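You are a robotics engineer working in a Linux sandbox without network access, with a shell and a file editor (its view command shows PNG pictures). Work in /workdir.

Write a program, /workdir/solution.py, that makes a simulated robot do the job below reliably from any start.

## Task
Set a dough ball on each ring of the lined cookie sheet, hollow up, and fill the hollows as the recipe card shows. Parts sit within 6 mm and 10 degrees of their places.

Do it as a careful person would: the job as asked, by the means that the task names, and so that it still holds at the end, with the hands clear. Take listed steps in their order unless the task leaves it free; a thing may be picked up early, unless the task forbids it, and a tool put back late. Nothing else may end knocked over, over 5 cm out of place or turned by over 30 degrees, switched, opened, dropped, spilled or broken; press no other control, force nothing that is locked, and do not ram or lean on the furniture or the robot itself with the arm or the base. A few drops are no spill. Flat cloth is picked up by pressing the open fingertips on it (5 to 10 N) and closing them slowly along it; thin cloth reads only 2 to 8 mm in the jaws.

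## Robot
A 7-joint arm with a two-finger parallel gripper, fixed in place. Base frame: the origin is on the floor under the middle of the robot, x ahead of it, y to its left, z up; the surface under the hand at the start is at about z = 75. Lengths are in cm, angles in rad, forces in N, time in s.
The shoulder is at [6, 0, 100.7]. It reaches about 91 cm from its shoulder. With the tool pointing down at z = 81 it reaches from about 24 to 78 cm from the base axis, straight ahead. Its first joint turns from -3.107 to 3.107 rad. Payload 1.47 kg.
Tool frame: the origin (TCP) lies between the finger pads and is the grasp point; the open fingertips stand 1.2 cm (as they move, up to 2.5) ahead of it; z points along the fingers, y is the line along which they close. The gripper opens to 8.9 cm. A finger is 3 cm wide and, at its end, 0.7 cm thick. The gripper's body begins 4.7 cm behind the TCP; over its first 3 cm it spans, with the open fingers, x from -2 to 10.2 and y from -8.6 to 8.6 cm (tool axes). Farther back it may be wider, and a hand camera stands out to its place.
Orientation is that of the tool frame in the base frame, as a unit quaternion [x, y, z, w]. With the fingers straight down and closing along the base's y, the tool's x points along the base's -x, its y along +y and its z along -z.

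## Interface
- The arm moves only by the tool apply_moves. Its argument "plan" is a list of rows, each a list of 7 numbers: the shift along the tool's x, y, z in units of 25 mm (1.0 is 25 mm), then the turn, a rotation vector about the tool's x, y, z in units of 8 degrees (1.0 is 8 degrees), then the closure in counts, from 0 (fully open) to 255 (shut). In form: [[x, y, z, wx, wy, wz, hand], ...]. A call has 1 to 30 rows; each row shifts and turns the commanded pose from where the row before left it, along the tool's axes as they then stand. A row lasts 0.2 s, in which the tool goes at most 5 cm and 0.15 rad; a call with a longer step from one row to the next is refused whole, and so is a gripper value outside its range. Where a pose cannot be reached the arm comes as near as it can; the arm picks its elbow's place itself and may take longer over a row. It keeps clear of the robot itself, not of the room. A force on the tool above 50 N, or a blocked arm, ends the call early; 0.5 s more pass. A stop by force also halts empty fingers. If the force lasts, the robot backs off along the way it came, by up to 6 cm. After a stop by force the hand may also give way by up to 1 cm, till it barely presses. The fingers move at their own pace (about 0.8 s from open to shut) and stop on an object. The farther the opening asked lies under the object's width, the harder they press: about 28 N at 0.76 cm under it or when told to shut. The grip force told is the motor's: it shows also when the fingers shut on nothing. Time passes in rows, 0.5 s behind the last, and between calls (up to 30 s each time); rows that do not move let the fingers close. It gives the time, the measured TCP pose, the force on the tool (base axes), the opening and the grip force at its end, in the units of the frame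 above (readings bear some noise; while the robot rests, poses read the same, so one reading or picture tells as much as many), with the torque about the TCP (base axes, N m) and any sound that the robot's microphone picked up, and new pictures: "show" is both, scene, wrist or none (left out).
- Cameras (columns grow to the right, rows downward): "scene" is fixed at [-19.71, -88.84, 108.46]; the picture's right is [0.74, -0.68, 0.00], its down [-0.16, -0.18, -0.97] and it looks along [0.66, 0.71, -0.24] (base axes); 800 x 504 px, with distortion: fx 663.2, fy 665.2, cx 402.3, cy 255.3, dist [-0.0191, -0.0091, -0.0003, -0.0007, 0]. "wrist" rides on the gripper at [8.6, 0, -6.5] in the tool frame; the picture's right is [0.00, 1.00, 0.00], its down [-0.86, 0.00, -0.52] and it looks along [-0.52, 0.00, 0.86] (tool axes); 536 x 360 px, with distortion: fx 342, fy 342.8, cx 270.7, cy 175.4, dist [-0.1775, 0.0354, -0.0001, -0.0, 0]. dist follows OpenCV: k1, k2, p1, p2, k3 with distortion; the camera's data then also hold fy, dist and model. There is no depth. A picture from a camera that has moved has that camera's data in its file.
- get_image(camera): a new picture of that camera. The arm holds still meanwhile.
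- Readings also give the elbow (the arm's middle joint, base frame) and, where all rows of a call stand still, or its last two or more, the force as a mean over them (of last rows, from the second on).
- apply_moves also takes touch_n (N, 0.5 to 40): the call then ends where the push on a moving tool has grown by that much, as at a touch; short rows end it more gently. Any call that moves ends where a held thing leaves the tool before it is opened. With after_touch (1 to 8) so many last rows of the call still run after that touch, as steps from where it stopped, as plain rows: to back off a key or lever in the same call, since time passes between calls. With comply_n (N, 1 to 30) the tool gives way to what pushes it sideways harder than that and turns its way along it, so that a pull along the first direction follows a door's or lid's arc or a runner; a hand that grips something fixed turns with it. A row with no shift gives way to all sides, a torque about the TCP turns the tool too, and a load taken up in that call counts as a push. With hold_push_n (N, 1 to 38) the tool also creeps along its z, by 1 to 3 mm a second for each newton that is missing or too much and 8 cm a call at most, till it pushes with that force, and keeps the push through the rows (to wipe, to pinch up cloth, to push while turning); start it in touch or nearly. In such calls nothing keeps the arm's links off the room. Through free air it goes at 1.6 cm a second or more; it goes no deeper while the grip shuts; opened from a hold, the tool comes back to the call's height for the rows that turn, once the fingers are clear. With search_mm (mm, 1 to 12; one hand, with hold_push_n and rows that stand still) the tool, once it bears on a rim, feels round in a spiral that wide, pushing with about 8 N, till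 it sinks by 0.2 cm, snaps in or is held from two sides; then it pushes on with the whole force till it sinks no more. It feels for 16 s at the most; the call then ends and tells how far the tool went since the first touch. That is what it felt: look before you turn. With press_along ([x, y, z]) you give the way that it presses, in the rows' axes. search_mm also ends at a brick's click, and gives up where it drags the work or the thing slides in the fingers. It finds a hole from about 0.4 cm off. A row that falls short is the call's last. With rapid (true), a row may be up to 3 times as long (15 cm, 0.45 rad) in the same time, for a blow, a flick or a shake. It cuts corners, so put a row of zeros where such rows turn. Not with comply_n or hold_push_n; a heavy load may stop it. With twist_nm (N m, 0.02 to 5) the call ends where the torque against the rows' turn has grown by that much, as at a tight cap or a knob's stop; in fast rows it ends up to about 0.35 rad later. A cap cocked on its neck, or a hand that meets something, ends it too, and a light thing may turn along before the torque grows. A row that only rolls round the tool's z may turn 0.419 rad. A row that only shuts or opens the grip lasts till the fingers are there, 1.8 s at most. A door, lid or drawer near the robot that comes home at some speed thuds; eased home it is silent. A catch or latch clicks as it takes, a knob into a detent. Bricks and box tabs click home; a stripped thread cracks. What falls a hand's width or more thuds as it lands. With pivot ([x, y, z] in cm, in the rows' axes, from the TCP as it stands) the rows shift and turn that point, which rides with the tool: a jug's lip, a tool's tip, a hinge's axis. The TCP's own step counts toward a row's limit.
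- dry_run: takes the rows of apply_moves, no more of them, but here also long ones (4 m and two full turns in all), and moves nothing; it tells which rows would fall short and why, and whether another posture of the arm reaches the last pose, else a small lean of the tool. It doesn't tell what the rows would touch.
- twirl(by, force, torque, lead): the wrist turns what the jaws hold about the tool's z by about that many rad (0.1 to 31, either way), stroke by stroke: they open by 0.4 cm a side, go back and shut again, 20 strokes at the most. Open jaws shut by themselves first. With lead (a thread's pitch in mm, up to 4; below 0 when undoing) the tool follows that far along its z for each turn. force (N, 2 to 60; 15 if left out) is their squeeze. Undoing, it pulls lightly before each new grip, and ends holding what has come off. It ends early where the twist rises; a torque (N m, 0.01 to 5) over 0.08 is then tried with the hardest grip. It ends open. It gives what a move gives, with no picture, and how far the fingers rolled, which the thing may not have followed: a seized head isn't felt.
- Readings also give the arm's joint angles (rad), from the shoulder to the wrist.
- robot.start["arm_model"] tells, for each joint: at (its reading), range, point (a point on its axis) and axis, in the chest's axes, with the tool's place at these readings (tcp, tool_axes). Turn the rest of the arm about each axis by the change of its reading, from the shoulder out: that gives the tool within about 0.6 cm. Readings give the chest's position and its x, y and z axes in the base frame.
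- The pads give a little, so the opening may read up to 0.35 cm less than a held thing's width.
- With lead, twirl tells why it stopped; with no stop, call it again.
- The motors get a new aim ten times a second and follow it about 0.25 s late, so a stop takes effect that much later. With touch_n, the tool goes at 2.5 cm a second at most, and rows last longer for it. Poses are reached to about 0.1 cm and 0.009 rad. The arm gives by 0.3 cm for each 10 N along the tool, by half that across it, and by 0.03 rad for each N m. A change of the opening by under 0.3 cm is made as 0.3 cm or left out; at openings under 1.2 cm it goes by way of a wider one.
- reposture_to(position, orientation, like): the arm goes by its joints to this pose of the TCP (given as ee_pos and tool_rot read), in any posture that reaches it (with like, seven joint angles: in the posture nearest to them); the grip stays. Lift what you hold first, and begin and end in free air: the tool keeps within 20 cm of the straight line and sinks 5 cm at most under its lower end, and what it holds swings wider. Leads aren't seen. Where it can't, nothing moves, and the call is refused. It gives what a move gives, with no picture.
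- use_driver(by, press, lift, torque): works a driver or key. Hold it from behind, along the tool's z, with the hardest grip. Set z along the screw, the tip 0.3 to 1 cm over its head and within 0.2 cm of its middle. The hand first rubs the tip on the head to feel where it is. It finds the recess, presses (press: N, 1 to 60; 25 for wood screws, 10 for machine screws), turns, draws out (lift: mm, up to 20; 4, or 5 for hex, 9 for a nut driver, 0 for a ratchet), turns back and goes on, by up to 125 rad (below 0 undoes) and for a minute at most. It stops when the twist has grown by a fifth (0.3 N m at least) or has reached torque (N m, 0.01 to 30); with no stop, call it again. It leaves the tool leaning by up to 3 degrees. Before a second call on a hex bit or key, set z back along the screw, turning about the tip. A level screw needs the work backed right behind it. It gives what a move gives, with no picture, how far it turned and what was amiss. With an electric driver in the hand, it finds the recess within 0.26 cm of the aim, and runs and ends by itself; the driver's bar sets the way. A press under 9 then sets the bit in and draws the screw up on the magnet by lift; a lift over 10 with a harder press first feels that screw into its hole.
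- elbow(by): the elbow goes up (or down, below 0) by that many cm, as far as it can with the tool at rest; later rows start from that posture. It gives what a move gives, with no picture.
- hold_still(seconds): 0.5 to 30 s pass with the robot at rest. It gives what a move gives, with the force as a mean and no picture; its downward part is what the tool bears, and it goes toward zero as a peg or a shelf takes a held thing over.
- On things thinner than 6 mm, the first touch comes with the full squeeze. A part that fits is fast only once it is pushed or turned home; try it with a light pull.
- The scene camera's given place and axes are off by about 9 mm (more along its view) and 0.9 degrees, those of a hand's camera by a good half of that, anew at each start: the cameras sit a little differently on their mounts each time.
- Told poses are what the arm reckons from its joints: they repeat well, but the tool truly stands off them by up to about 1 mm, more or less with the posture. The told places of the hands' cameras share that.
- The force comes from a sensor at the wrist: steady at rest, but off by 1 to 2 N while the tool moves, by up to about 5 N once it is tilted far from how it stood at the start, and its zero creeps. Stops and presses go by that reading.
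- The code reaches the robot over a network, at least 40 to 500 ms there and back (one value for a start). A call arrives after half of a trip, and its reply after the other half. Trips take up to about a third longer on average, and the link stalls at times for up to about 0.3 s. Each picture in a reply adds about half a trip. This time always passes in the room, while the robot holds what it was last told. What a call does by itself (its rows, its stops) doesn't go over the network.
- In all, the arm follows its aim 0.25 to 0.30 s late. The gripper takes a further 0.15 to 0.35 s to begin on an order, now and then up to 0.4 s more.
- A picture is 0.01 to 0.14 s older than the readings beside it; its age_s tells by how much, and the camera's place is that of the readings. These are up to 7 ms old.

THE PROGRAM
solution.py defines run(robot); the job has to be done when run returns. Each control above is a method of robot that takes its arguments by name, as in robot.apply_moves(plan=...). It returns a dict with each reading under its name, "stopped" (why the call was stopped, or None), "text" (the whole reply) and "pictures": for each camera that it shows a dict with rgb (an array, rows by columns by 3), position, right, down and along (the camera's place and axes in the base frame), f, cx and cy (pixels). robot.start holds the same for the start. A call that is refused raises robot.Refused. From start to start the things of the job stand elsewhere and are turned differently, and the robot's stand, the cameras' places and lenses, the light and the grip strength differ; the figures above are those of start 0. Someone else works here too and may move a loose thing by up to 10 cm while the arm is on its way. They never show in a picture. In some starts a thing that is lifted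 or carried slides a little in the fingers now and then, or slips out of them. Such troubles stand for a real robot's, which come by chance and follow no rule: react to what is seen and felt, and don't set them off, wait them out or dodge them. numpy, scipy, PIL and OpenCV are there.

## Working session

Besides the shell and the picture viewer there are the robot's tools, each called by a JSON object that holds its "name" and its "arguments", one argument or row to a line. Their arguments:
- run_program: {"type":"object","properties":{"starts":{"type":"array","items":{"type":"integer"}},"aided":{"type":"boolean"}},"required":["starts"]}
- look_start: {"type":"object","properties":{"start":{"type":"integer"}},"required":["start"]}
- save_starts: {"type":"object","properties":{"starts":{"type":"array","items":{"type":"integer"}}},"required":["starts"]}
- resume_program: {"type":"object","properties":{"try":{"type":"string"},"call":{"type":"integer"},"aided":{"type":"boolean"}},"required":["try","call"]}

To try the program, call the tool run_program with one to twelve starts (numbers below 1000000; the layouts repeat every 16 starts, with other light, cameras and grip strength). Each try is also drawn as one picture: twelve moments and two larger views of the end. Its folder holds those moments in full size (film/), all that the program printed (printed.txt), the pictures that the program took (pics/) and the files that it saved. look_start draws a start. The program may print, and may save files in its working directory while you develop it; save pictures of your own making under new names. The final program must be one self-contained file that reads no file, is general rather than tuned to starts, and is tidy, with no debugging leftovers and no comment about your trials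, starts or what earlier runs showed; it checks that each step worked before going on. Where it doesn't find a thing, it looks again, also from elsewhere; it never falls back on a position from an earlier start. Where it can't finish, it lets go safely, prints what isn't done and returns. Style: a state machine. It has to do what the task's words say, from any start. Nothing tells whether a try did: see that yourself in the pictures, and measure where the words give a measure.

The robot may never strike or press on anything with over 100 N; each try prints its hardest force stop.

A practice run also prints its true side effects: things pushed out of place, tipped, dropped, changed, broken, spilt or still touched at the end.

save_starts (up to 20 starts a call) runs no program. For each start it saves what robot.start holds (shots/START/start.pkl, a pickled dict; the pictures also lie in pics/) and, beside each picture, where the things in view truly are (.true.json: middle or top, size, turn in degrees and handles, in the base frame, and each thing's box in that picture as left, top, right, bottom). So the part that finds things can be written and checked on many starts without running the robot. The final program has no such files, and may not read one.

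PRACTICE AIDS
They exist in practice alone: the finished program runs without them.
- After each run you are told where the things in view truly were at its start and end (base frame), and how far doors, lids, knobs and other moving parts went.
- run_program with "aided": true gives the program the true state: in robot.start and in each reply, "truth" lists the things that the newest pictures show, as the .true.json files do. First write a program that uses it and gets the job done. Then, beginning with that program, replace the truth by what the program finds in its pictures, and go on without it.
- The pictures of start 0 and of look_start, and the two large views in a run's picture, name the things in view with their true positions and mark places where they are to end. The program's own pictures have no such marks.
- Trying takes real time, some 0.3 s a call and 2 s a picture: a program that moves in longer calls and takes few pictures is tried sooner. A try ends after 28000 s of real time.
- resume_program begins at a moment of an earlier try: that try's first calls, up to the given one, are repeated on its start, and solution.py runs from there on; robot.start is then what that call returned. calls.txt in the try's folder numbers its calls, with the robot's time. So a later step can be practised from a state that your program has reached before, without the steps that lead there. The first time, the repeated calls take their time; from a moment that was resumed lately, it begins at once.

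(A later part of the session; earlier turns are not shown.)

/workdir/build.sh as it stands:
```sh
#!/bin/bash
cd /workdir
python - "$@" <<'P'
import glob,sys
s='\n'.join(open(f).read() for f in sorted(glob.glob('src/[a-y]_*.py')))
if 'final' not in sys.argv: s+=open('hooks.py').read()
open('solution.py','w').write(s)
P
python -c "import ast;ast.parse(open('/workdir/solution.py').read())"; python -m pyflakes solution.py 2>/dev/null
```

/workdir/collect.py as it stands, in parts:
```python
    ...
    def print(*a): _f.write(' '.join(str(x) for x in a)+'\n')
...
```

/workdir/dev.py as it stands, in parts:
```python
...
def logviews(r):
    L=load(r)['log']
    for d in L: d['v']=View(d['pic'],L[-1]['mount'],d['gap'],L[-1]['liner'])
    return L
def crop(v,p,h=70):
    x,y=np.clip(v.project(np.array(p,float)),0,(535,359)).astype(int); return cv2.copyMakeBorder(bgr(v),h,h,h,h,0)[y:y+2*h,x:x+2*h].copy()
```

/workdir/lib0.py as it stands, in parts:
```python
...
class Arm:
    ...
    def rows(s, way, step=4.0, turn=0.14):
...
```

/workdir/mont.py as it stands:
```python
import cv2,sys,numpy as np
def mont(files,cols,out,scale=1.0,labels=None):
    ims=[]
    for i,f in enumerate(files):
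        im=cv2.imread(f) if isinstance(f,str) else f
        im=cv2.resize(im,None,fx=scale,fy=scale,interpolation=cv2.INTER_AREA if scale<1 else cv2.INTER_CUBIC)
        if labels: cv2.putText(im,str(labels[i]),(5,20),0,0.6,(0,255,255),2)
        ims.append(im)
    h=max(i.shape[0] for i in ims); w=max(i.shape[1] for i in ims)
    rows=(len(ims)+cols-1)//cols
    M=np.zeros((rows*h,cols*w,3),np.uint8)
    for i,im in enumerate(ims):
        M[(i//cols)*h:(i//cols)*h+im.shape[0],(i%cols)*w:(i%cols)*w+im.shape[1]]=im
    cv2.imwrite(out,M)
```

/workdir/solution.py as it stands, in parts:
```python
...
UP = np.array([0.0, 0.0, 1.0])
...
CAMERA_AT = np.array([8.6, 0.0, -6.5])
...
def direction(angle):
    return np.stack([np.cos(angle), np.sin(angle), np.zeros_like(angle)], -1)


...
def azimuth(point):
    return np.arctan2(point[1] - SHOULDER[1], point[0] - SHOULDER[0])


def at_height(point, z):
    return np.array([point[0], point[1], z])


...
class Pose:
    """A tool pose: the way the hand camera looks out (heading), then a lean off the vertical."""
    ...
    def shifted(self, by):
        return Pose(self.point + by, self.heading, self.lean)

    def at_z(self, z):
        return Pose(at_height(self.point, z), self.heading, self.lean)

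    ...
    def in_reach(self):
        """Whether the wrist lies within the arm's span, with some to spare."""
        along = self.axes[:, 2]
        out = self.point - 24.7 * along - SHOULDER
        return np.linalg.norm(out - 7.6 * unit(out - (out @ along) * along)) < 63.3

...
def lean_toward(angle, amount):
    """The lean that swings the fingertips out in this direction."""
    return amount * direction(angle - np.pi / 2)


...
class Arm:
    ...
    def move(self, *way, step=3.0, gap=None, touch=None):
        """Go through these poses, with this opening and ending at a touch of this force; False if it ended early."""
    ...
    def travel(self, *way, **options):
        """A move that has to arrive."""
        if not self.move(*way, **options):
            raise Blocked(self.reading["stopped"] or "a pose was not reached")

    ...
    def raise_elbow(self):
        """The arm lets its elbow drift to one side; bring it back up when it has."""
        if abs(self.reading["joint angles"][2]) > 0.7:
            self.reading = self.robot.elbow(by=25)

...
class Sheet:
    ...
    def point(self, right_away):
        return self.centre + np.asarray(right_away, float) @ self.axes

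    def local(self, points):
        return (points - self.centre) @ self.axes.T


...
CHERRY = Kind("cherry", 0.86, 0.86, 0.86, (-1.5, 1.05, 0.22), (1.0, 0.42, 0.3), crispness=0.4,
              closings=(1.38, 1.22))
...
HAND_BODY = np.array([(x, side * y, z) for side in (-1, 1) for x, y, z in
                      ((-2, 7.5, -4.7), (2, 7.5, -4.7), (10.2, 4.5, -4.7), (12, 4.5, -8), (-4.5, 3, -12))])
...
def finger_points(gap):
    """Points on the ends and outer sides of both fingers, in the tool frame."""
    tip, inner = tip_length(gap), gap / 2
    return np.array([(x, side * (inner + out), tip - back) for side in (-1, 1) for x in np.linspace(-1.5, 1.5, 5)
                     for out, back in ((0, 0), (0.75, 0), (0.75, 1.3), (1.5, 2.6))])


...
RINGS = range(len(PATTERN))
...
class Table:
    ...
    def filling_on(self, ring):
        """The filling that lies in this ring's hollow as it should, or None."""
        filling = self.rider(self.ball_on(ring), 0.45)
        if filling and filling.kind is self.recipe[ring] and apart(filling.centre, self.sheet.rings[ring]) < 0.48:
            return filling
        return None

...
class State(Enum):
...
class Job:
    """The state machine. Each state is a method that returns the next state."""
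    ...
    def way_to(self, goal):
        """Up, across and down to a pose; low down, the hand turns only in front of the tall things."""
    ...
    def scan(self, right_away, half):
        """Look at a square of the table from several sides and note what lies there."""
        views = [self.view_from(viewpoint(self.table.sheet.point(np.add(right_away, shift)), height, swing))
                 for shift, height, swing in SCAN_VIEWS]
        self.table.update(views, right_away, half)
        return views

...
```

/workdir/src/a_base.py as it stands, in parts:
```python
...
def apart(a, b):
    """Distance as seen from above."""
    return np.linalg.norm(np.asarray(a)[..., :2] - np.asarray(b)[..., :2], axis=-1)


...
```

View /workdir/v.png

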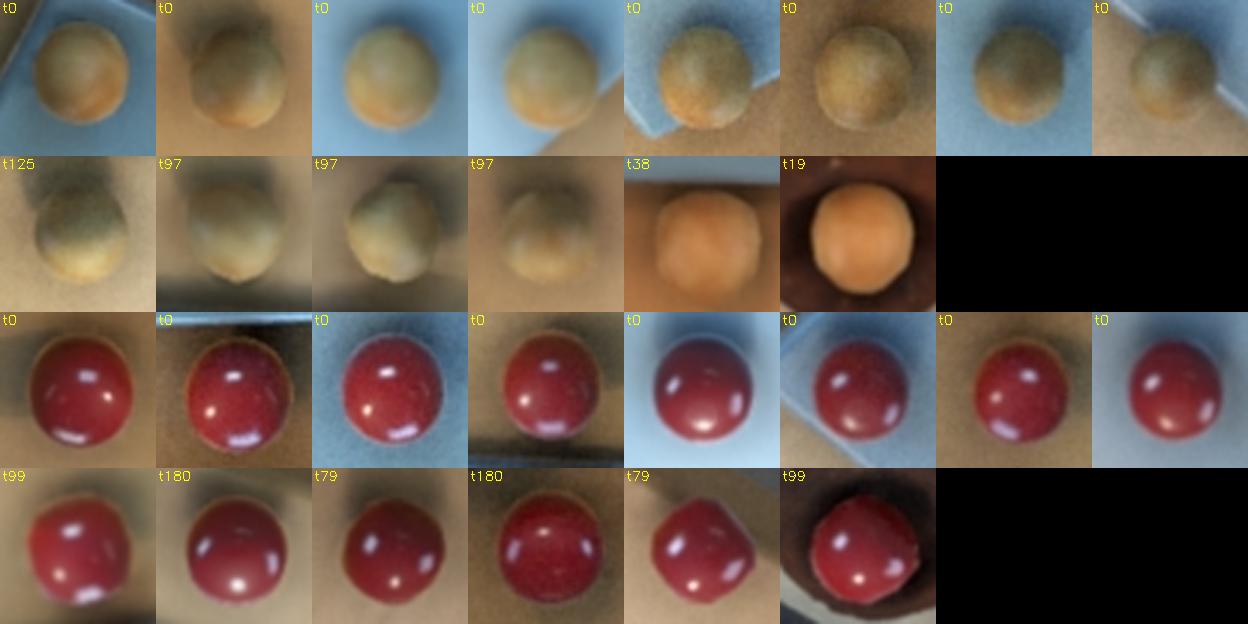

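```bash
cd /workdir && ./build.sh && cp solution.py sol_v1_dev.py && ./build.sh final && cp solution.py sol_v1_final.py && cp -r src src_v1 && cat > exp1.py <<'P'

import pickle as _pk
def closeup(centre, heading, sight, phi, floor):
    lean = lean_toward(heading, -phi)
    axes = Pose(centre, heading, lean).axes
    low = min((np.array([[1.5,0,1.25],[10.2,0,-4.7]]) - CAMERA_AT) @ axes[2])
    cam = at_height(centre, floor - low); cam = cam + direction(heading) * (cam[2]-centre[2]) * np.tan(sight)
    return Pose(cam - axes @ CAMERA_AT, heading, lean)
def run(robot):
    job = Job(robot); f = open('dbg.txt','w',buffering=1); LOG=[]
    for s in ('find_sheet','calibrate','read_card'):
        job.visits[State[s.upper()]] += 1; getattr(job,s)()
    job.scan((32,-3),18)
    arm=job.arm
    for k,t in enumerate(job.table.fillings):
        n=0
        for swing in (-1.2,-2.2,-3.1,-4.1,-5.1):
            for sight,phi in ((0.8,0.45),(1.15,0.6)):
                p=closeup(t.centre,azimuth(t.centre)+swing,sight,phi,78.2)
                cam=p.point+p.axes@np.array([12,0,-8.])
                if not (p.in_reach() and p.shifted(3*UP).in_reach()) or job.table.sheet.local(cam)[1]>9 or (n>=6): continue
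                arm.travel(arm.pose.at_z(84),p.at_z(84),gap=8.9) if sight<1 or n==0 or abs(p.heading-arm.pose.heading)>.1 else None
                ok=arm.move(p,step=1.0)
                rep=robot.get_image(camera='wrist'); n+=1
                LOG.append(dict(k=k,kind=t.kind.name,centre=t.centre,pic=dict(rep['pictures']['wrist']),truth=rep.get('truth'),gap=arm.gap,mount=arm.mount,liner=arm.liner,tag='c'))
        f.write('%s %s %d\n'%(t.kind.name,t.centre.round(2),n))
    arm.move(arm.pose.at_z(90))
    _pk.dump(dict(log=LOG),open('log.pkl','wb'))
P
cat sol_v1_final.py exp1.py > solution.py
```

```text
cat: sol_v1_final.py: No such file or directory
cat: exp1.py: No such file or directory
```

{"name": "run_program", "arguments": {
  "starts": [9,7],
  "aided": true
}}

```text
start 9: the program crashed; ended at 0 s after 0 calls; force stops 0; side effects: none; picture: runs/023_start9/film.png
truly, at the start (base frame, cm): lined cookie sheet middle [43.5, -9.5, 75.7], turned -90.0 degrees; thumbprint dough ball middle [29.4, 36.0, 76.7], turned 78.0 degrees; thumbprint dough ball middle [30.2, 28.9, 76.9], turned 42.0 degrees; thumbprint dough ball middle [34.5, 17.4, 77.2], turned 166.0 degrees; thumbprint dough ball middle [39.9, 29.1, 77.2], turned -179.0 degrees; thumbprint dough ball middle [43.8, 37.3, 77.2], turned -147.0 degrees; thumbprint dough ball middle [48.2, 19.1, 77.2], turned -9.0 degrees; thumbprint dough ball middle [52.1, 27.4, 76.8], turned 103.0 degrees; thumbprint dough ball middle [52.1, 35.2, 76.8], turned 12.0 degrees; thumbprint dough ball middle [41.1, 14.7, 77.2], turned -74.0 degrees; thumbprint dough ball middle [47.9, 12.8, 77.2], turned -100.0 degrees; hazelnut middle [46.9, -37.6, 76.6], turned -88.0 degrees; candied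 cherry middle [30.3, -28.0, 75.8], turned 12.0 degrees; white chocolate drop middle [43.4, -27.9, 75.8], turned -162.0 degrees; white chocolate drop middle [36.5, -28.2, 75.8], turned -69.0 degrees; hazelnut middle [32.6, -50.8, 75.8], turned 34.0 degrees
truly, at the end (base frame, cm): lined cookie sheet middle [43.5, -9.5, 75.7], turned -90.0 degrees; thumbprint dough ball middle [29.4, 36.0, 76.7], turned 78.0 degrees; thumbprint dough ball middle [30.2, 28.9, 76.9], turned 42.0 degrees; thumbprint dough ball middle [34.5, 17.4, 77.2], turned 166.0 degrees; thumbprint dough ball middle [39.9, 29.1, 77.2], turned -179.0 degrees; thumbprint dough ball middle [43.8, 37.3, 77.2], turned -147.0 degrees; thumbprint dough ball middle [48.2, 19.1, 77.2], turned -9.0 degrees; thumbprint dough ball middle [52.1, 27.4, 76.8], turned 103.0 degrees; thumbprint dough ball middle [52.1, 35.2, 76.8], turned 12.0 degrees; thumbprint dough ball middle [41.1, 14.7, 77.2], turned -74.0 degrees; thumbprint dough ball middle [47.9, 12.8, 77.2], turned -100.0 degrees; hazelnut middle [46.9, -37.6, 76.6], turned -88.0 degrees; candied cherry middle [30.3, -28.0, 75.8], turned 12.0 degrees; white chocolate drop middle [43.4, -27.9, 75.8], turned -162.0 degrees; white chocolate drop middle [36.5, -28.2, 75.8], turned -69.0 degrees; hazelnut middle [32.6, -50.8, 75.8], turned 34.0 degrees
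Traceback (most recent call last):
KeyError: 'run'

start 7: the program crashed; ended at 0 s after 0 calls; force stops 0; side effects: none; picture: runs/023_start7/film.png
truly, at the start (base frame, cm): lined cookie sheet middle [40.6, -25.4, 75.7], turned -94.0 degrees; thumbprint dough ball middle [30.8, 17.8, 77.2], turned -120.0 degrees; thumbprint dough ball middle [49.5, 19.4, 77.2], turned 167.0 degrees; thumbprint dough ball middle [32.7, 9.4, 77.2], turned -123.0 degrees; thumbprint dough ball middle [41.5, 21.9, 77.2], turned 91.0 degrees; thumbprint dough ball middle [30.8, 1.5, 77.2], turned 120.0 degrees; thumbprint dough ball middle [40.0, 4.7, 77.2], turned -90.0 degrees; thumbprint dough ball middle [50.7, -3.5, 76.8], turned -165.0 degrees; thumbprint dough ball middle [46.8, 11.5, 77.2], turned -123.0 degrees; thumbprint dough ball middle [39.5, -2.1, 77.2], turned -76.0 degrees; thumbprint dough ball middle [46.6, 4.6, 77.2], turned -29.0 degrees; hazelnut middle [31.9, -52.9, 76.6], turned -50.0 degrees; candied cherry middle [26.9, -45.8, 75.8], turned 80.0 degrees; white chocolate drop middle [51.4, -60.7, 75.8], turned -63.0 degrees; white chocolate drop middle [42.9, -47.9, 76.6], turned 15.0 degrees; hazelnut middle [42.6, -65.7, 75.8], turned 111.0 degrees
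truly, at the end (base frame, cm): lined cookie sheet middle [40.6, -25.4, 75.7], turned -94.0 degrees; thumbprint dough ball middle [30.8, 17.8, 77.2], turned -120.0 degrees; thumbprint dough ball middle [49.5, 19.4, 77.2], turned 167.0 degrees; thumbprint dough ball middle [32.7, 9.4, 77.2], turned -123.0 degrees; thumbprint dough ball middle [41.5, 21.9, 77.2], turned 91.0 degrees; thumbprint dough ball middle [30.8, 1.5, 77.2], turned 120.0 degrees; thumbprint dough ball middle [40.0, 4.7, 77.2], turned -90.0 degrees; thumbprint dough ball middle [50.7, -3.5, 76.8], turned -165.0 degrees; thumbprint dough ball middle [46.8, 11.5, 77.2], turned -123.0 degrees; thumbprint dough ball middle [39.5, -2.1, 77.2], turned -76.0 degrees; thumbprint dough ball middle [46.6, 4.6, 77.2], turned -29.0 degrees; hazelnut middle [31.9, -52.9, 76.6], turned -50.0 degrees; candied cherry middle [26.9, -45.8, 75.8], turned 80.0 degrees; white chocolate drop middle [51.4, -60.7, 75.8], turned -63.0 degrees; white chocolate drop middle [42.9, -47.9, 76.6], turned 15.0 degrees; hazelnut middle [42.6, -65.7, 75.8], turned 111.0 degrees
Traceback (most recent call last):
KeyError: 'run'
```

```bash
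cd /workdir && sed -i 's/; python -m pyflakes solution.py 2>\/dev\/null//' build.sh && ./build.sh final && cp solution.py sol_v1_final.py && rm -rf src_v1 && cp -r src src_v1 && cat > exp1.py <<'P'

import pickle as _pk
def closeup(centre, heading, sight, phi, floor):
    lean = lean_toward(heading, -phi)
    axes = Pose(centre, heading, lean).axes
    low = min((np.array([[1.5,0,1.25],[10.2,0,-4.7]]) - CAMERA_AT) @ axes[2])
    cam = at_height(centre, floor - low); cam = cam + direction(heading) * (cam[2]-centre[2]) * np.tan(sight)
    return Pose(cam - axes @ CAMERA_AT, heading, lean)
def run(robot):
    job = Job(robot); f = open('dbg.txt','w',buffering=1); LOG=[]
    for s in ('find_sheet','calibrate','read_card'):
        job.visits[State[s.upper()]] += 1; getattr(job,s)()
    job.scan((32,-3),18)
    arm=job.arm
    for k,t in enumerate(job.table.fillings):
        n=0
        for swing in (-1.2,-2.2,-3.1,-4.1,-5.1):
            for sight,phi in ((0.8,0.45),(1.15,0.6)):
                p=closeup(t.centre,azimuth(t.centre)+swing,sight,phi,78.2)
                cam=p.point+p.axes@np.array([12,0,-8.])
                if not (p.in_reach() and p.shifted(3*UP).in_reach()) or job.table.sheet.local(cam)[1]>9 or (n>=6): continue
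                if n==0 or abs(p.heading-arm.pose.heading)>.1: arm.move(*job.way_to(p.at_z(84)),gap=8.9)
                ok=arm.move(p,step=1.0)
                rep=robot.get_image(camera='wrist'); n+=1
                LOG.append(dict(k=k,kind=t.kind.name,centre=t.centre,pic=dict(rep['pictures']['wrist']),truth=rep.get('truth'),gap=arm.gap,mount=arm.mount,liner=arm.liner,tag='c'))
        f.write('%s %s %d\n'%(t.kind.name,t.centre.round(2),n))
    arm.move(arm.pose.at_z(90))
    _pk.dump(dict(log=LOG),open('log.pkl','wb'))
P
cat sol_v1_final.py exp1.py > solution.py; python - <<'P'
import runpy
g=runpy.run_path('solution.py'); import numpy as np
c=np.array([45,-30,76.6])
for s,phi in ((0.8,0.45),(1.15,0.6)):
    p=g['closeup'](c,0.0,s,phi,78.2); print(p.point.round(1),(p.point+p.axes@g['CAMERA_AT']).round(1),p.axes[:,2].round(2),(p.point+p.axes@np.array([10.2,0,-4.7])).round(1),(p.point+p.axes@np.array([1.5,0,1.25])).round(1))
P
```

```text
[ 61.9 -30.   78.7] [ 57.  -30.   88.3] [-0.43 -0.   -0.9 ] [ 54.8 -30.   87.3] [ 60.  -30.   78.2]
[ 75.3 -30.   78.4] [ 71.8 -30.   88.6] [-0.56 -0.   -0.83] [ 69.5 -30.   88. ] [ 73.3 -30.   78.2]
```

```bash
cd /workdir && sed -i 's/lean_toward(heading, -phi)/lean_toward(heading, phi)/; s/cam = cam + direction/cam = cam - direction/' exp1.py && cat sol_v1_final.py exp1.py > solution.py; python - <<'P'
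import runpy
g=runpy.run_path('solution.py'); import numpy as np
c=np.array([45,-30,76.6])
for s,phi in ((0.8,0.45),(1.15,0.6)):
    p=g['closeup'](c,0.0,s,phi,78.2); print(p.point.round(1),(p.point+p.axes@g['CAMERA_AT']).round(1),p.axes[:,2].round(2),(p.point+p.axes@np.array([10.2,0,-4.7])).round(1),(p.point+p.axes@np.array([1.5,0,1.25])).round(1))
P
```

```text
[ 49.9 -30.   80. ] [ 39.3 -30.   82.1] [ 0.43  0.   -0.9 ] [ 38.7 -30.   79.8] [ 49.1 -30.   78.2]
[ 46.9 -30.   80.1] [ 36.1 -30.   80.6] [ 0.56  0.   -0.83] [ 35.8 -30.   78.2] [ 46.3 -30.   78.2]
```

{"name": "run_program", "arguments": {
  "starts": [7],
  "aided": true
}}

```text
start 7: the program ran to its end; ended at 287 s after 151 calls; force stops 0; side effects: none; picture: runs/024_start7/film.png
truly, at the start (base frame, cm): lined cookie sheet middle [40.6, -25.4, 75.7], turned -94.0 degrees; thumbprint dough ball middle [30.8, 17.8, 77.2], turned -120.0 degrees; thumbprint dough ball middle [49.5, 19.4, 77.2], turned 167.0 degrees; thumbprint dough ball middle [32.7, 9.4, 77.2], turned -123.0 degrees; thumbprint dough ball middle [41.5, 21.9, 77.2], turned 91.0 degrees; thumbprint dough ball middle [30.8, 1.5, 77.2], turned 120.0 degrees; thumbprint dough ball middle [40.0, 4.7, 77.2], turned -90.0 degrees; thumbprint dough ball middle [50.7, -3.5, 76.8], turned -165.0 degrees; thumbprint dough ball middle [46.8, 11.5, 77.2], turned -123.0 degrees; thumbprint dough ball middle [39.5, -2.1, 77.2], turned -76.0 degrees; thumbprint dough ball middle [46.6, 4.6, 77.2], turned -29.0 degrees; hazelnut middle [31.9, -52.9, 76.6], turned -50.0 degrees; candied cherry middle [26.9, -45.8, 75.8], turned 80.0 degrees; white chocolate drop middle [51.4, -60.7, 75.8], turned -63.0 degrees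; white chocolate drop middle [42.9, -47.9, 76.6], turned 15.0 degrees; hazelnut middle [42.6, -65.7, 75.8], turned 111.0 degrees
truly, at the end (base frame, cm): lined cookie sheet middle [40.6, -25.4, 75.7], turned -94.0 degrees; thumbprint dough ball middle [30.8, 17.8, 77.2], turned -120.0 degrees; thumbprint dough ball middle [32.7, 9.4, 77.2], turned -123.0 degrees; thumbprint dough ball middle [41.5, 21.9, 77.2], turned 91.0 degrees; thumbprint dough ball middle [30.8, 1.5, 77.2], turned 120.0 degrees; thumbprint dough ball middle [39.5, -2.1, 77.2], turned -76.0 degrees; thumbprint dough ball middle [46.6, 4.6, 77.2], turned -29.0 degrees; hazelnut middle [37.3, -47.2, 76.6], turned -42.0 degrees; candied cherry middle [26.9, -45.8, 75.8], turned 80.0 degrees; white chocolate drop middle [51.4, -60.7, 75.8], turned -63.0 degrees; white chocolate drop middle [42.9, -47.9, 76.6], turned 15.0 degrees; hazelnut middle [42.6, -65.7, 75.8], turned 111.0 degrees; candied cherry middle [51.1, -52.8, 75.8], turned -90.0 degrees; hazelnut middle [35.7, -59.0, 76.6], turned -55.0 degrees; white chocolate drop middle [36.2, -52.3, 76.6], turned -173.0 degrees; white chocolate drop middle [31.4, -61.4, 76.6], turned 0.0 degrees
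```

```bash
cd /workdir && cat runs/024_start7/dbg.txt; cat > mk.py <<'P'
import sys
exec(open('dev.py').read())
L=logviews(sys.argv[1]); rows={}
for d in L:
    c=[x for x in d['truth'] if d['kind'].split()[0] in x['name'] and apart(x['centre'],d['centre'])<1.5]
    im=cv2.resize(crop(d['v'],d['centre'],50),(125,125),interpolation=cv2.INTER_CUBIC)
    if c: cv2.putText(im,'%d t%s'%(d['k'],c[0]['tilt']),(2,12),0,.45,(0,255,255),1)
    rows.setdefault(d['k'],[]).append(im)
R=[np.hstack((r+[r[0]*0]*6)[:6]) for r in rows.values()]
while len(R)%2: R.append(R[0]*0)
cv2.imwrite('v.png',np.hstack([np.vstack(R[:len(R)//2]),np.vstack(R[len(R)//2:])]))
P
python mk.py runs/024_start7
```

```text
hazelnut [ 35.72 -58.96  76.6 ] 6
hazelnut [ 40.79 -52.78  76.6 ] 6
white drop [ 31.48 -61.39  76.6 ] 6
hazelnut [ 31.95 -52.88  76.6 ] 6
cherry [ 26.8  -45.75  75.8 ] 6
white drop [ 36.28 -52.32  76.6 ] 6
cherry [ 51.19 -52.72  75.8 ] 2
white drop [ 51.56 -60.64  75.8 ] 0
white drop [ 42.84 -47.88  76.6 ] 5
hazelnut [ 42.61 -65.67  75.8 ] 0
```

View /workdir/v.png

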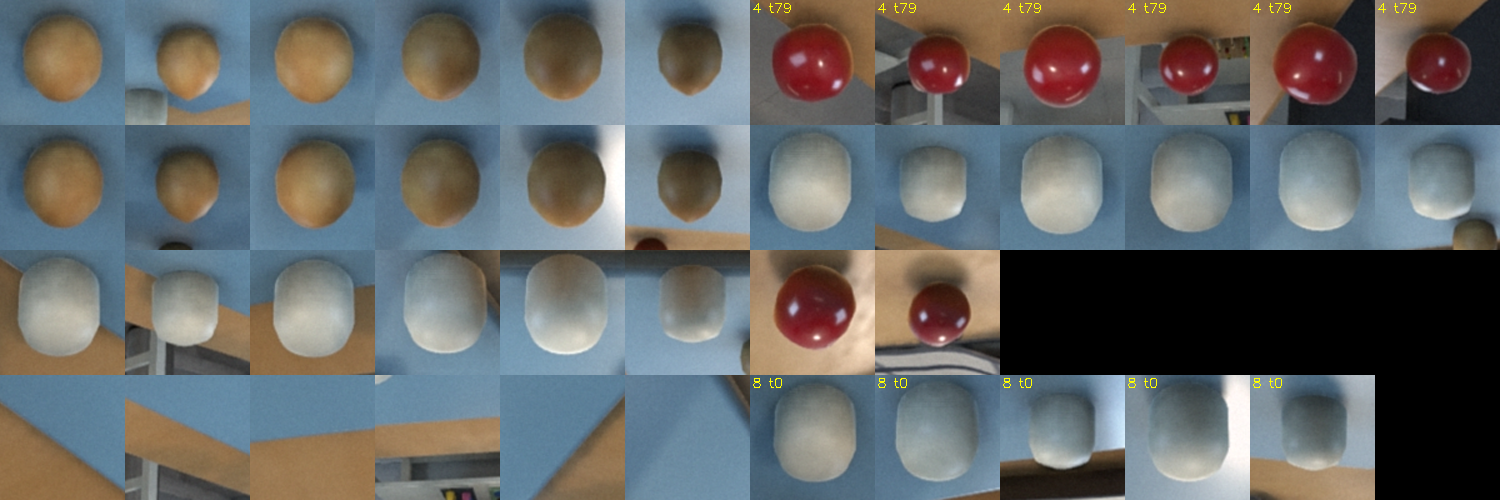

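```bash
cd /workdir && cat > exp2.py <<'P'

import pickle as _pk
def closeup(centre, heading, sight, phi, floor):
    lean = lean_toward(heading, phi)
    axes = Pose(centre, heading, lean).axes
    low = min((np.array([[1.5,0,1.25],[10.2,0,-4.7]]) - CAMERA_AT) @ axes[2])
    cam = at_height(centre, floor - low); cam = cam - direction(heading) * (cam[2]-centre[2]) * np.tan(sight)
    return Pose(cam - axes @ CAMERA_AT, heading, lean)
def run(robot):
    job = Job(robot); f = open('dbg.txt','w',buffering=1); LOG=[]; arm=job.arm
    def shoot(things,tag,floor,kinds,most):
      for k,t in enumerate(things):
        n=0
        for swing in (-0.5,-1.7,-3.1,-4.4,-5.6):
            for sight,phi in kinds:
                p=closeup(t.centre,azimuth(t.centre)+swing,sight,phi,floor)
                body=p.point+np.r_[HAND_BODY,finger_points(3.0)]@p.axes.T
                if not (p.in_reach() and p.shifted(3*UP).in_reach()) or job.table.sheet.local(body)[:,1].max()>13 or (n>=most): continue
                if n==0 or abs(p.heading-arm.pose.heading)>.1: arm.move(*job.way_to(p.at_z(84)),gap=5.0)
                ok=arm.move(p,step=1.0)
                rep=robot.get_image(camera='wrist'); n+=1
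                LOG.append(dict(k=k,kind=t.kind.name,centre=t.centre,pic=dict(rep['pictures']['wrist']),truth=rep.get('truth'),gap=arm.gap,mount=arm.mount,liner=arm.liner,tag=tag,sight=sight))
        f.write('%s %s %d\n'%(t.kind.name,t.centre.round(2),n))
        arm.move(arm.pose.at_z(84)); arm.raise_elbow()
      arm.move(arm.pose.at_z(90))
    survey=job.survey
    def survey2():
        r=survey()
        if job.visits[State.SURVEY]==1: shoot([t for t in job.table.fillings if t.kind is CHERRY],'p',78.2,((0.2,0.0),(0.8,0.45),(1.15,0.6)),9)
        return r
    job.survey=survey2
    job.run()
    shoot([job.table.filling_on(r) for r in RINGS if job.table.filling_on(r)],'h',79.6,((0.8,0.45),(1.15,0.6)),6)
    _pk.dump(dict(log=LOG),open('log.pkl','wb'))
P
cat sol_v1_final.py exp2.py > solution.py; python -c "import runpy;print(runpy.run_path('solution.py')['run'])"
```

```text
<function run at 0x7f1535637920>
```

{"name": "run_program", "arguments": {
  "starts": [0,4,15],
  "aided": true
}}

```text
start 0: the program ran to its end; ended at 1112 s after 612 calls; force stops 0; side effects: none; picture: runs/025_start0/film.png
truly, at the start (base frame, cm): lined cookie sheet middle [41.3, -20.1, 75.7], turned -92.0 degrees; thumbprint dough ball middle [29.9, 28.6, 76.6], turned 84.0 degrees; thumbprint dough ball middle [51.4, 24.9, 77.2], turned -172.0 degrees; thumbprint dough ball middle [52.3, 2.9, 76.8], turned -88.0 degrees; thumbprint dough ball middle [42.6, 23.2, 77.2], turned -33.0 degrees; thumbprint dough ball middle [34.0, 3.8, 77.2], turned 96.0 degrees; thumbprint dough ball middle [50.1, 9.6, 77.2], turned -74.0 degrees; thumbprint dough ball middle [41.1, 10.5, 77.2], turned -170.0 degrees; thumbprint dough ball middle [51.2, 17.2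, 77.2], turned -10.0 degrees; thumbprint dough ball middle [43.5, 2.8, 77.2], turned 47.0 degrees; thumbprint dough ball middle [34.0, 17.5, 77.2], turned -125.0 degrees; hazelnut middle [42.7, -42.2, 76.6], turned -172.0 degrees; candied cherry middle [41.7, -52.0, 76.6], turned -68.0 degrees; white chocolate drop middle [46.0, -56.3, 76.6], turned -74.0 degrees; white chocolate drop middle [37.4, -44.0, 76.6], turned -122.0 degrees; hazelnut middle [49.6, -47.7, 75.7], turned 145.0 degrees
truly, at the end (base frame, cm): lined cookie sheet middle [41.3, -20.1, 75.7], turned -92.0 degrees; thumbprint dough ball middle [41.9, -8.9, 76.6], turned 113.0 degrees; thumbprint dough ball middle [35.3, -12.4, 76.6], turned 32.0 degrees; thumbprint dough ball middle [34.7, -27.2, 76.6], turned 37.0 degrees; thumbprint dough ball middle [48.1, -12.9, 76.6], turned 39.0 degrees; thumbprint dough ball middle [47.4, -27.7, 76.6], turned 59.0 degrees; thumbprint dough ball middle [35.0, -19.8, 76.6], turned 157.0 degrees; thumbprint dough ball middle [41.1, -23.7, 76.6], turned -169.0 degrees; thumbprint dough ball middle [41.5, -16.3, 76.6], turned -57.0 degrees; thumbprint dough ball middle [40.9, -31.2, 76.6], turned 51.0 degrees; thumbprint dough ball middle [47.7, -20.3, 76.6], turned 54.0 degrees; hazelnut middle [34.7, -27.2, 78.0], turned -178.0 degrees; candied cherry middle [47.8, -20.4, 78.0], turned -70.0 degrees; white chocolate drop middle [41.8, -9.0, 78.0], turned -64.0 degrees; white chocolate drop middle [47.4, -27.7, 78.0], turned 44.0 degrees; hazelnut middle [48.3, -12.7, 77.9], turned 143.0 degrees

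start 4: the program ran to its end; ended at 1272 s after 679 calls; force stops 0; side effects: none; picture: runs/025_start4/film.png
truly, at the start (base frame, cm): lined cookie sheet middle [49.3, 28.1, 75.7], turned -43.0 degrees; thumbprint dough ball middle [10.1, 52.1, 77.2], turned -46.0 degrees; thumbprint dough ball middle [10.8, 44.6, 76.7], turned -59.0 degrees; thumbprint dough ball middle [19.6, 42.2, 77.2], turned 48.0 degrees; thumbprint dough ball middle [16.9, 65.6, 76.7], turned -146.0 degrees; thumbprint dough ball middle [22.9, 33.2, 76.9], turned -151.0 degrees; thumbprint dough ball middle [37.3, 46.5, 77.2], turned -137.0 degrees; thumbprint dough ball middle [24.6, 47.0, 77.2], turned -124.0 degrees; thumbprint dough ball middle [27.7, 60.4, 76.7], turned 22.0 degrees; thumbprint dough ball middle [32.3, 41.8, 77.2], turned 4.0 degrees; thumbprint dough ball middle [29.6, 51.7, 77.2], turned 17.0 degrees; hazelnut middle [61.3, 11.7, 76.6], turned 64.0 degrees; candied cherry middle [52.7, 7.9, 75.8], turned -140.0 degrees; white chocolate drop middle [66.9, 15.6, 75.8], turned 134.0 degrees; white chocolate drop middle [78.4, -0.5, 75.8], turned -72.0 degrees; hazelnut middle [67.3, -1.8, 76.6], turned 112.0 degrees
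truly, at the end (base frame, cm): lined cookie sheet middle [49.3, 28.1, 75.7], turned -43.0 degrees; thumbprint dough ball middle [39.6, 28.6, 76.6], turned 5.0 degrees; thumbprint dough ball middle [48.3, 37.9, 76.6], turned 77.0 degrees; thumbprint dough ball middle [44.9, 23.5, 76.6], turned -17.0 degrees; thumbprint dough ball middle [59.1, 27.8, 76.6], turned 86.0 degrees; thumbprint dough ball middle [50.3, 18.4, 76.6], turned -84.0 degrees; thumbprint dough ball middle [53.7, 32.7, 76.6], turned -144.0 degrees; thumbprint dough ball middle [46.7, 30.7, 76.6], turned -12.0 degrees; thumbprint dough ball middle [57.5, 20.5, 76.6], turned -20.0 degrees; thumbprint dough ball middle [52.0, 25.6, 76.6], turned 17.0 degrees; hazelnut middle [46.6, 30.7, 78.0], turned 56.0 degrees; candied cherry middle [53.8, 32.8, 78.0], turned -123.0 degrees; white chocolate drop middle [39.4, 28.5, 78.0], turned 153.0 degrees; hazelnut middle [52.0, 25.5, 78.0], turned 115.0 degrees; candied cherry middle [44.7, 23.4, 78.0], turned -139.0 degrees; white chocolate drop middle [59.1, 27.7, 78.0], turned -45.0 degrees

start 15: the program ran to its end; ended at 1085 s after 560 calls; force stops 0; side effects: none; picture: runs/025_start15/film.png
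truly, at the start (base frame, cm): lined cookie sheet middle [45.3, 26.4, 75.7], turned -45.0 degrees; thumbprint dough ball middle [5.1, 51.3, 77.2], turned -113.0 degrees; thumbprint dough ball middle [13.0, 46.2, 77.2], turned 4.0 degrees; thumbprint dough ball middle [18.0, 41.4, 77.2], turned 51.0 degrees; thumbprint dough ball middle [16.2, 63.2, 77.2], turned 16.0 degrees; thumbprint dough ball middle [21.3, 34.8, 77.2], turned -28.0 degrees; thumbprint dough ball middle [34.1, 45.5, 77.2], turned 171.0 degrees; thumbprint dough ball middle [10.8, 56.9, 77.2], turned -29.0 degrees; thumbprint dough ball middle [18.5, 55.2, 77.2], turned -9.0 degrees; thumbprint dough ball middle [27.8, 41.8, 77.2], turned -27.0 degrees; thumbprint dough ball middle [27.5, 51.5, 77.2], turned 20.0 degrees; hazelnut middle [67.3, 3.0, 76.6], turned -168.0 degrees; candied cherry middle [70.2, 12.5, 75.8], turned 55.0 degrees; white chocolate drop middle [70.6, -8.8, 75.8], turned -113.0 degrees; white chocolate drop middle [64.0, -11.3, 75.8], turned -122.0 degrees; hazelnut middle [60.6, 2.1, 76.6], turned 46.0 degrees
truly, at the end (base frame, cm): lined cookie sheet middle [45.3, 26.4, 75.7], turned -45.0 degrees; thumbprint dough ball middle [37.3, 34.1, 76.6], turned -111.0 degrees; thumbprint dough ball middle [40.8, 21.9, 76.6], turned -32.0 degrees; thumbprint dough ball middle [49.8, 31.0, 76.6], turned 26.0 degrees; thumbprint dough ball middle [35.5, 26.9, 76.6], turned -18.0 degrees; thumbprint dough ball middle [46.0, 16.6, 76.6], turned -44.0 degrees; thumbprint dough ball middle [53.1, 18.7, 76.6], turned -166.0 degrees; thumbprint dough ball middle [44.5, 36.1, 76.6], turned -67.0 degrees; thumbprint dough ball middle [42.6, 28.9, 76.6], turned -6.0 degrees;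 thumbprint dough ball middle [55.0, 25.7, 76.6], turned -99.0 degrees; thumbprint dough ball middle [47.9, 23.8, 76.6], turned 18.0 degrees; hazelnut middle [47.9, 23.9, 78.0], turned -162.0 degrees; candied cherry middle [49.8, 31.0, 78.0], turned 64.0 degrees; white chocolate drop middle [37.4, 34.1, 78.0], turned -117.0 degrees; white chocolate drop middle [53.0, 18.7, 78.0], turned -121.0 degrees; hazelnut middle [46.0, 16.6, 78.0], turned 56.0 degrees
```

```bash
cd /workdir && ls && wc -l src/*.py && cat build.sh && cat dev.py && cat exp2.py && cat mk.py
```

```text
build.sh
collect.py
dev.py
ed.py
ends.py
evalt.py
exp1.py
exp2.py
grasps.py
hooks.py
lib0.py
mk.py
mont.py
pics
runs
shots
sol_v1_final.py
solution.py
src
src_bak21
src_v1
start0
summ.py
t.py
t2.py
t3.py
v
v.png
  332 src/a_base.py
  145 src/b_sheet.py
  363 src/c_things.py
  106 src/d_plan.py
  498 src/e_job.py
 1444 total
#!/bin/bash
cd /workdir
python - "$@" <<'P'
import glob,sys
s='\n'.join(open(f).read() for f in sorted(glob.glob('src/[a-y]_*.py')))
if 'final' not in sys.argv: s+=open('hooks.py').read()
open('solution.py','w').write(s)
P
python -c "import ast;ast.parse(open('/workdir/solution.py').read())"
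import glob,pickle,os,sys,time
for f in sorted(glob.glob('/workdir/src/[a-y]_*.py')): exec(compile(open(f).read(),f,'exec'))
from mont import mont
np.set_printoptions(suppress=True,precision=3,linewidth=200)
def runs(pat='runs/00[45]_*'): return sorted(glob.glob(pat))
def load(r):
    D=pickle.load(open(r+'/log.pkl','rb')); return D
def bgr(v): return np.ascontiguousarray(v.rgb[:,:,::-1]).astype(np.uint8)
def prep(r):
    """recalibrated views of a collecting run"""
    D=load(r); c=r+'/cal.pkl'
    if not os.path.exists(c):
        sheet=Sheet(at_height(D['sheet'][0],LINER_Z),D['sheet'][1]); views=[View(d['pic'],D['mount'],d['gap']) for d in D['log'] if d['tag']=='cal']
        m=D['mount']
        for _ in range(2): sheet,m,w=calibrate(views,sheet,m)
        print('cal',r,w); pickle.dump((sheet.centre,sheet.facing,m),open(c,'wb'))
    c,f,m=pickle.load(open(c,'rb')); V={}
    for d in D['log']: V.setdefault(d['tag'],[]).append(View(d['pic'],m,d['gap']))
    lin=liner_colour(V['cal'][:2],Sheet(c,f))
    for vs in V.values():
        for v in vs: v.liner=lin.astype(np.float32)
    T={}
    for d in D['log']:
        for t in d['truth']: T[(t['name'],round(t['centre'][0]),round(t['centre'][1]))]=t
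    T=list(T.values()); T=[t for i,t in enumerate(T) if all(apart(t['centre'],u['centre'])>.5 or t['name']!=u['name'] for u in T[:i])]
    return Sheet(c,f),V,T
def logviews(r):
    L=load(r)['log']
    for d in L: d['v']=View(d['pic'],L[-1]['mount'],d['gap'],L[-1]['liner'])
    return L
def crop(v,p,h=70):
    x,y=np.clip(v.project(np.array(p,float)),0,(535,359)).astype(int); return cv2.copyMakeBorder(bgr(v),h,h,h,h,0)[y:y+2*h,x:x+2*h].copy()

import pickle as _pk
def closeup(centre, heading, sight, phi, floor):
    lean = lean_toward(heading, phi)
    axes = Pose(centre, heading, lean).axes
    low = min((np.array([[1.5,0,1.25],[10.2,0,-4.7]]) - CAMERA_AT) @ axes[2])
    cam = at_height(centre, floor - low); cam = cam - direction(heading) * (cam[2]-centre[2]) * np.tan(sight)
    return Pose(cam - axes @ CAMERA_AT, heading, lean)
def run(robot):
    job = Job(robot); f = open('dbg.txt','w',buffering=1); LOG=[]; arm=job.arm
    def shoot(things,tag,floor,kinds,most):
      for k,t in enumerate(things):
        n=0
        for swing in (-0.5,-1.7,-3.1,-4.4,-5.6):
            for sight,phi in kinds:
                p=closeup(t.centre,azimuth(t.centre)+swing,sight,phi,floor)
                body=p.point+np.r_[HAND_BODY,finger_points(3.0)]@p.axes.T
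                if not (p.in_reach() and p.shifted(3*UP).in_reach()) or job.table.sheet.local(body)[:,1].max()>13 or (n>=most): continue
                if n==0 or abs(p.heading-arm.pose.heading)>.1: arm.move(*job.way_to(p.at_z(84)),gap=5.0)
                ok=arm.move(p,step=1.0)
                rep=robot.get_image(camera='wrist'); n+=1
                LOG.append(dict(k=k,kind=t.kind.name,centre=t.centre,pic=dict(rep['pictures']['wrist']),truth=rep.get('truth'),gap=arm.gap,mount=arm.mount,liner=arm.liner,tag=tag,sight=sight))
        f.write('%s %s %d\n'%(t.kind.name,t.centre.round(2),n))
        arm.move(arm.pose.at_z(84)); arm.raise_elbow()
      arm.move(arm.pose.at_z(90))
    survey=job.survey
    def survey2():
        r=survey()
        if job.visits[State.SURVEY]==1: shoot([t for t in job.table.fillings if t.kind is CHERRY],'p',78.2,((0.2,0.0),(0.8,0.45),(1.15,0.6)),9)
        return r
    job.survey=survey2
    job.run()
    shoot([job.table.filling_on(r) for r in RINGS if job.table.filling_on(r)],'h',79.6,((0.8,0.45),(1.15,0.6)),6)
    _pk.dump(dict(log=LOG),open('log.pkl','wb'))
import sys
exec(open('dev.py').read())
L=logviews(sys.argv[1]); rows={}
for d in L:
    c=[x for x in d['truth'] if d['kind'].split()[0] in x['name'] and apart(x['centre'],d['centre'])<1.5]
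    im=cv2.resize(crop(d['v'],d['centre'],50),(125,125),interpolation=cv2.INTER_CUBIC)
    if c: cv2.putText(im,'%d t%s'%(d['k'],c[0]['tilt']),(2,12),0,.45,(0,255,255),1)
    rows.setdefault(d['k'],[]).append(im)
R=[np.hstack((r+[r[0]*0]*6)[:6]) for r in rows.values()]
while len(R)%2: R.append(R[0]*0)
cv2.imwrite('v.png',np.hstack([np.vstack(R[:len(R)//2]),np.vstack(R[len(R)//2:])]))
```

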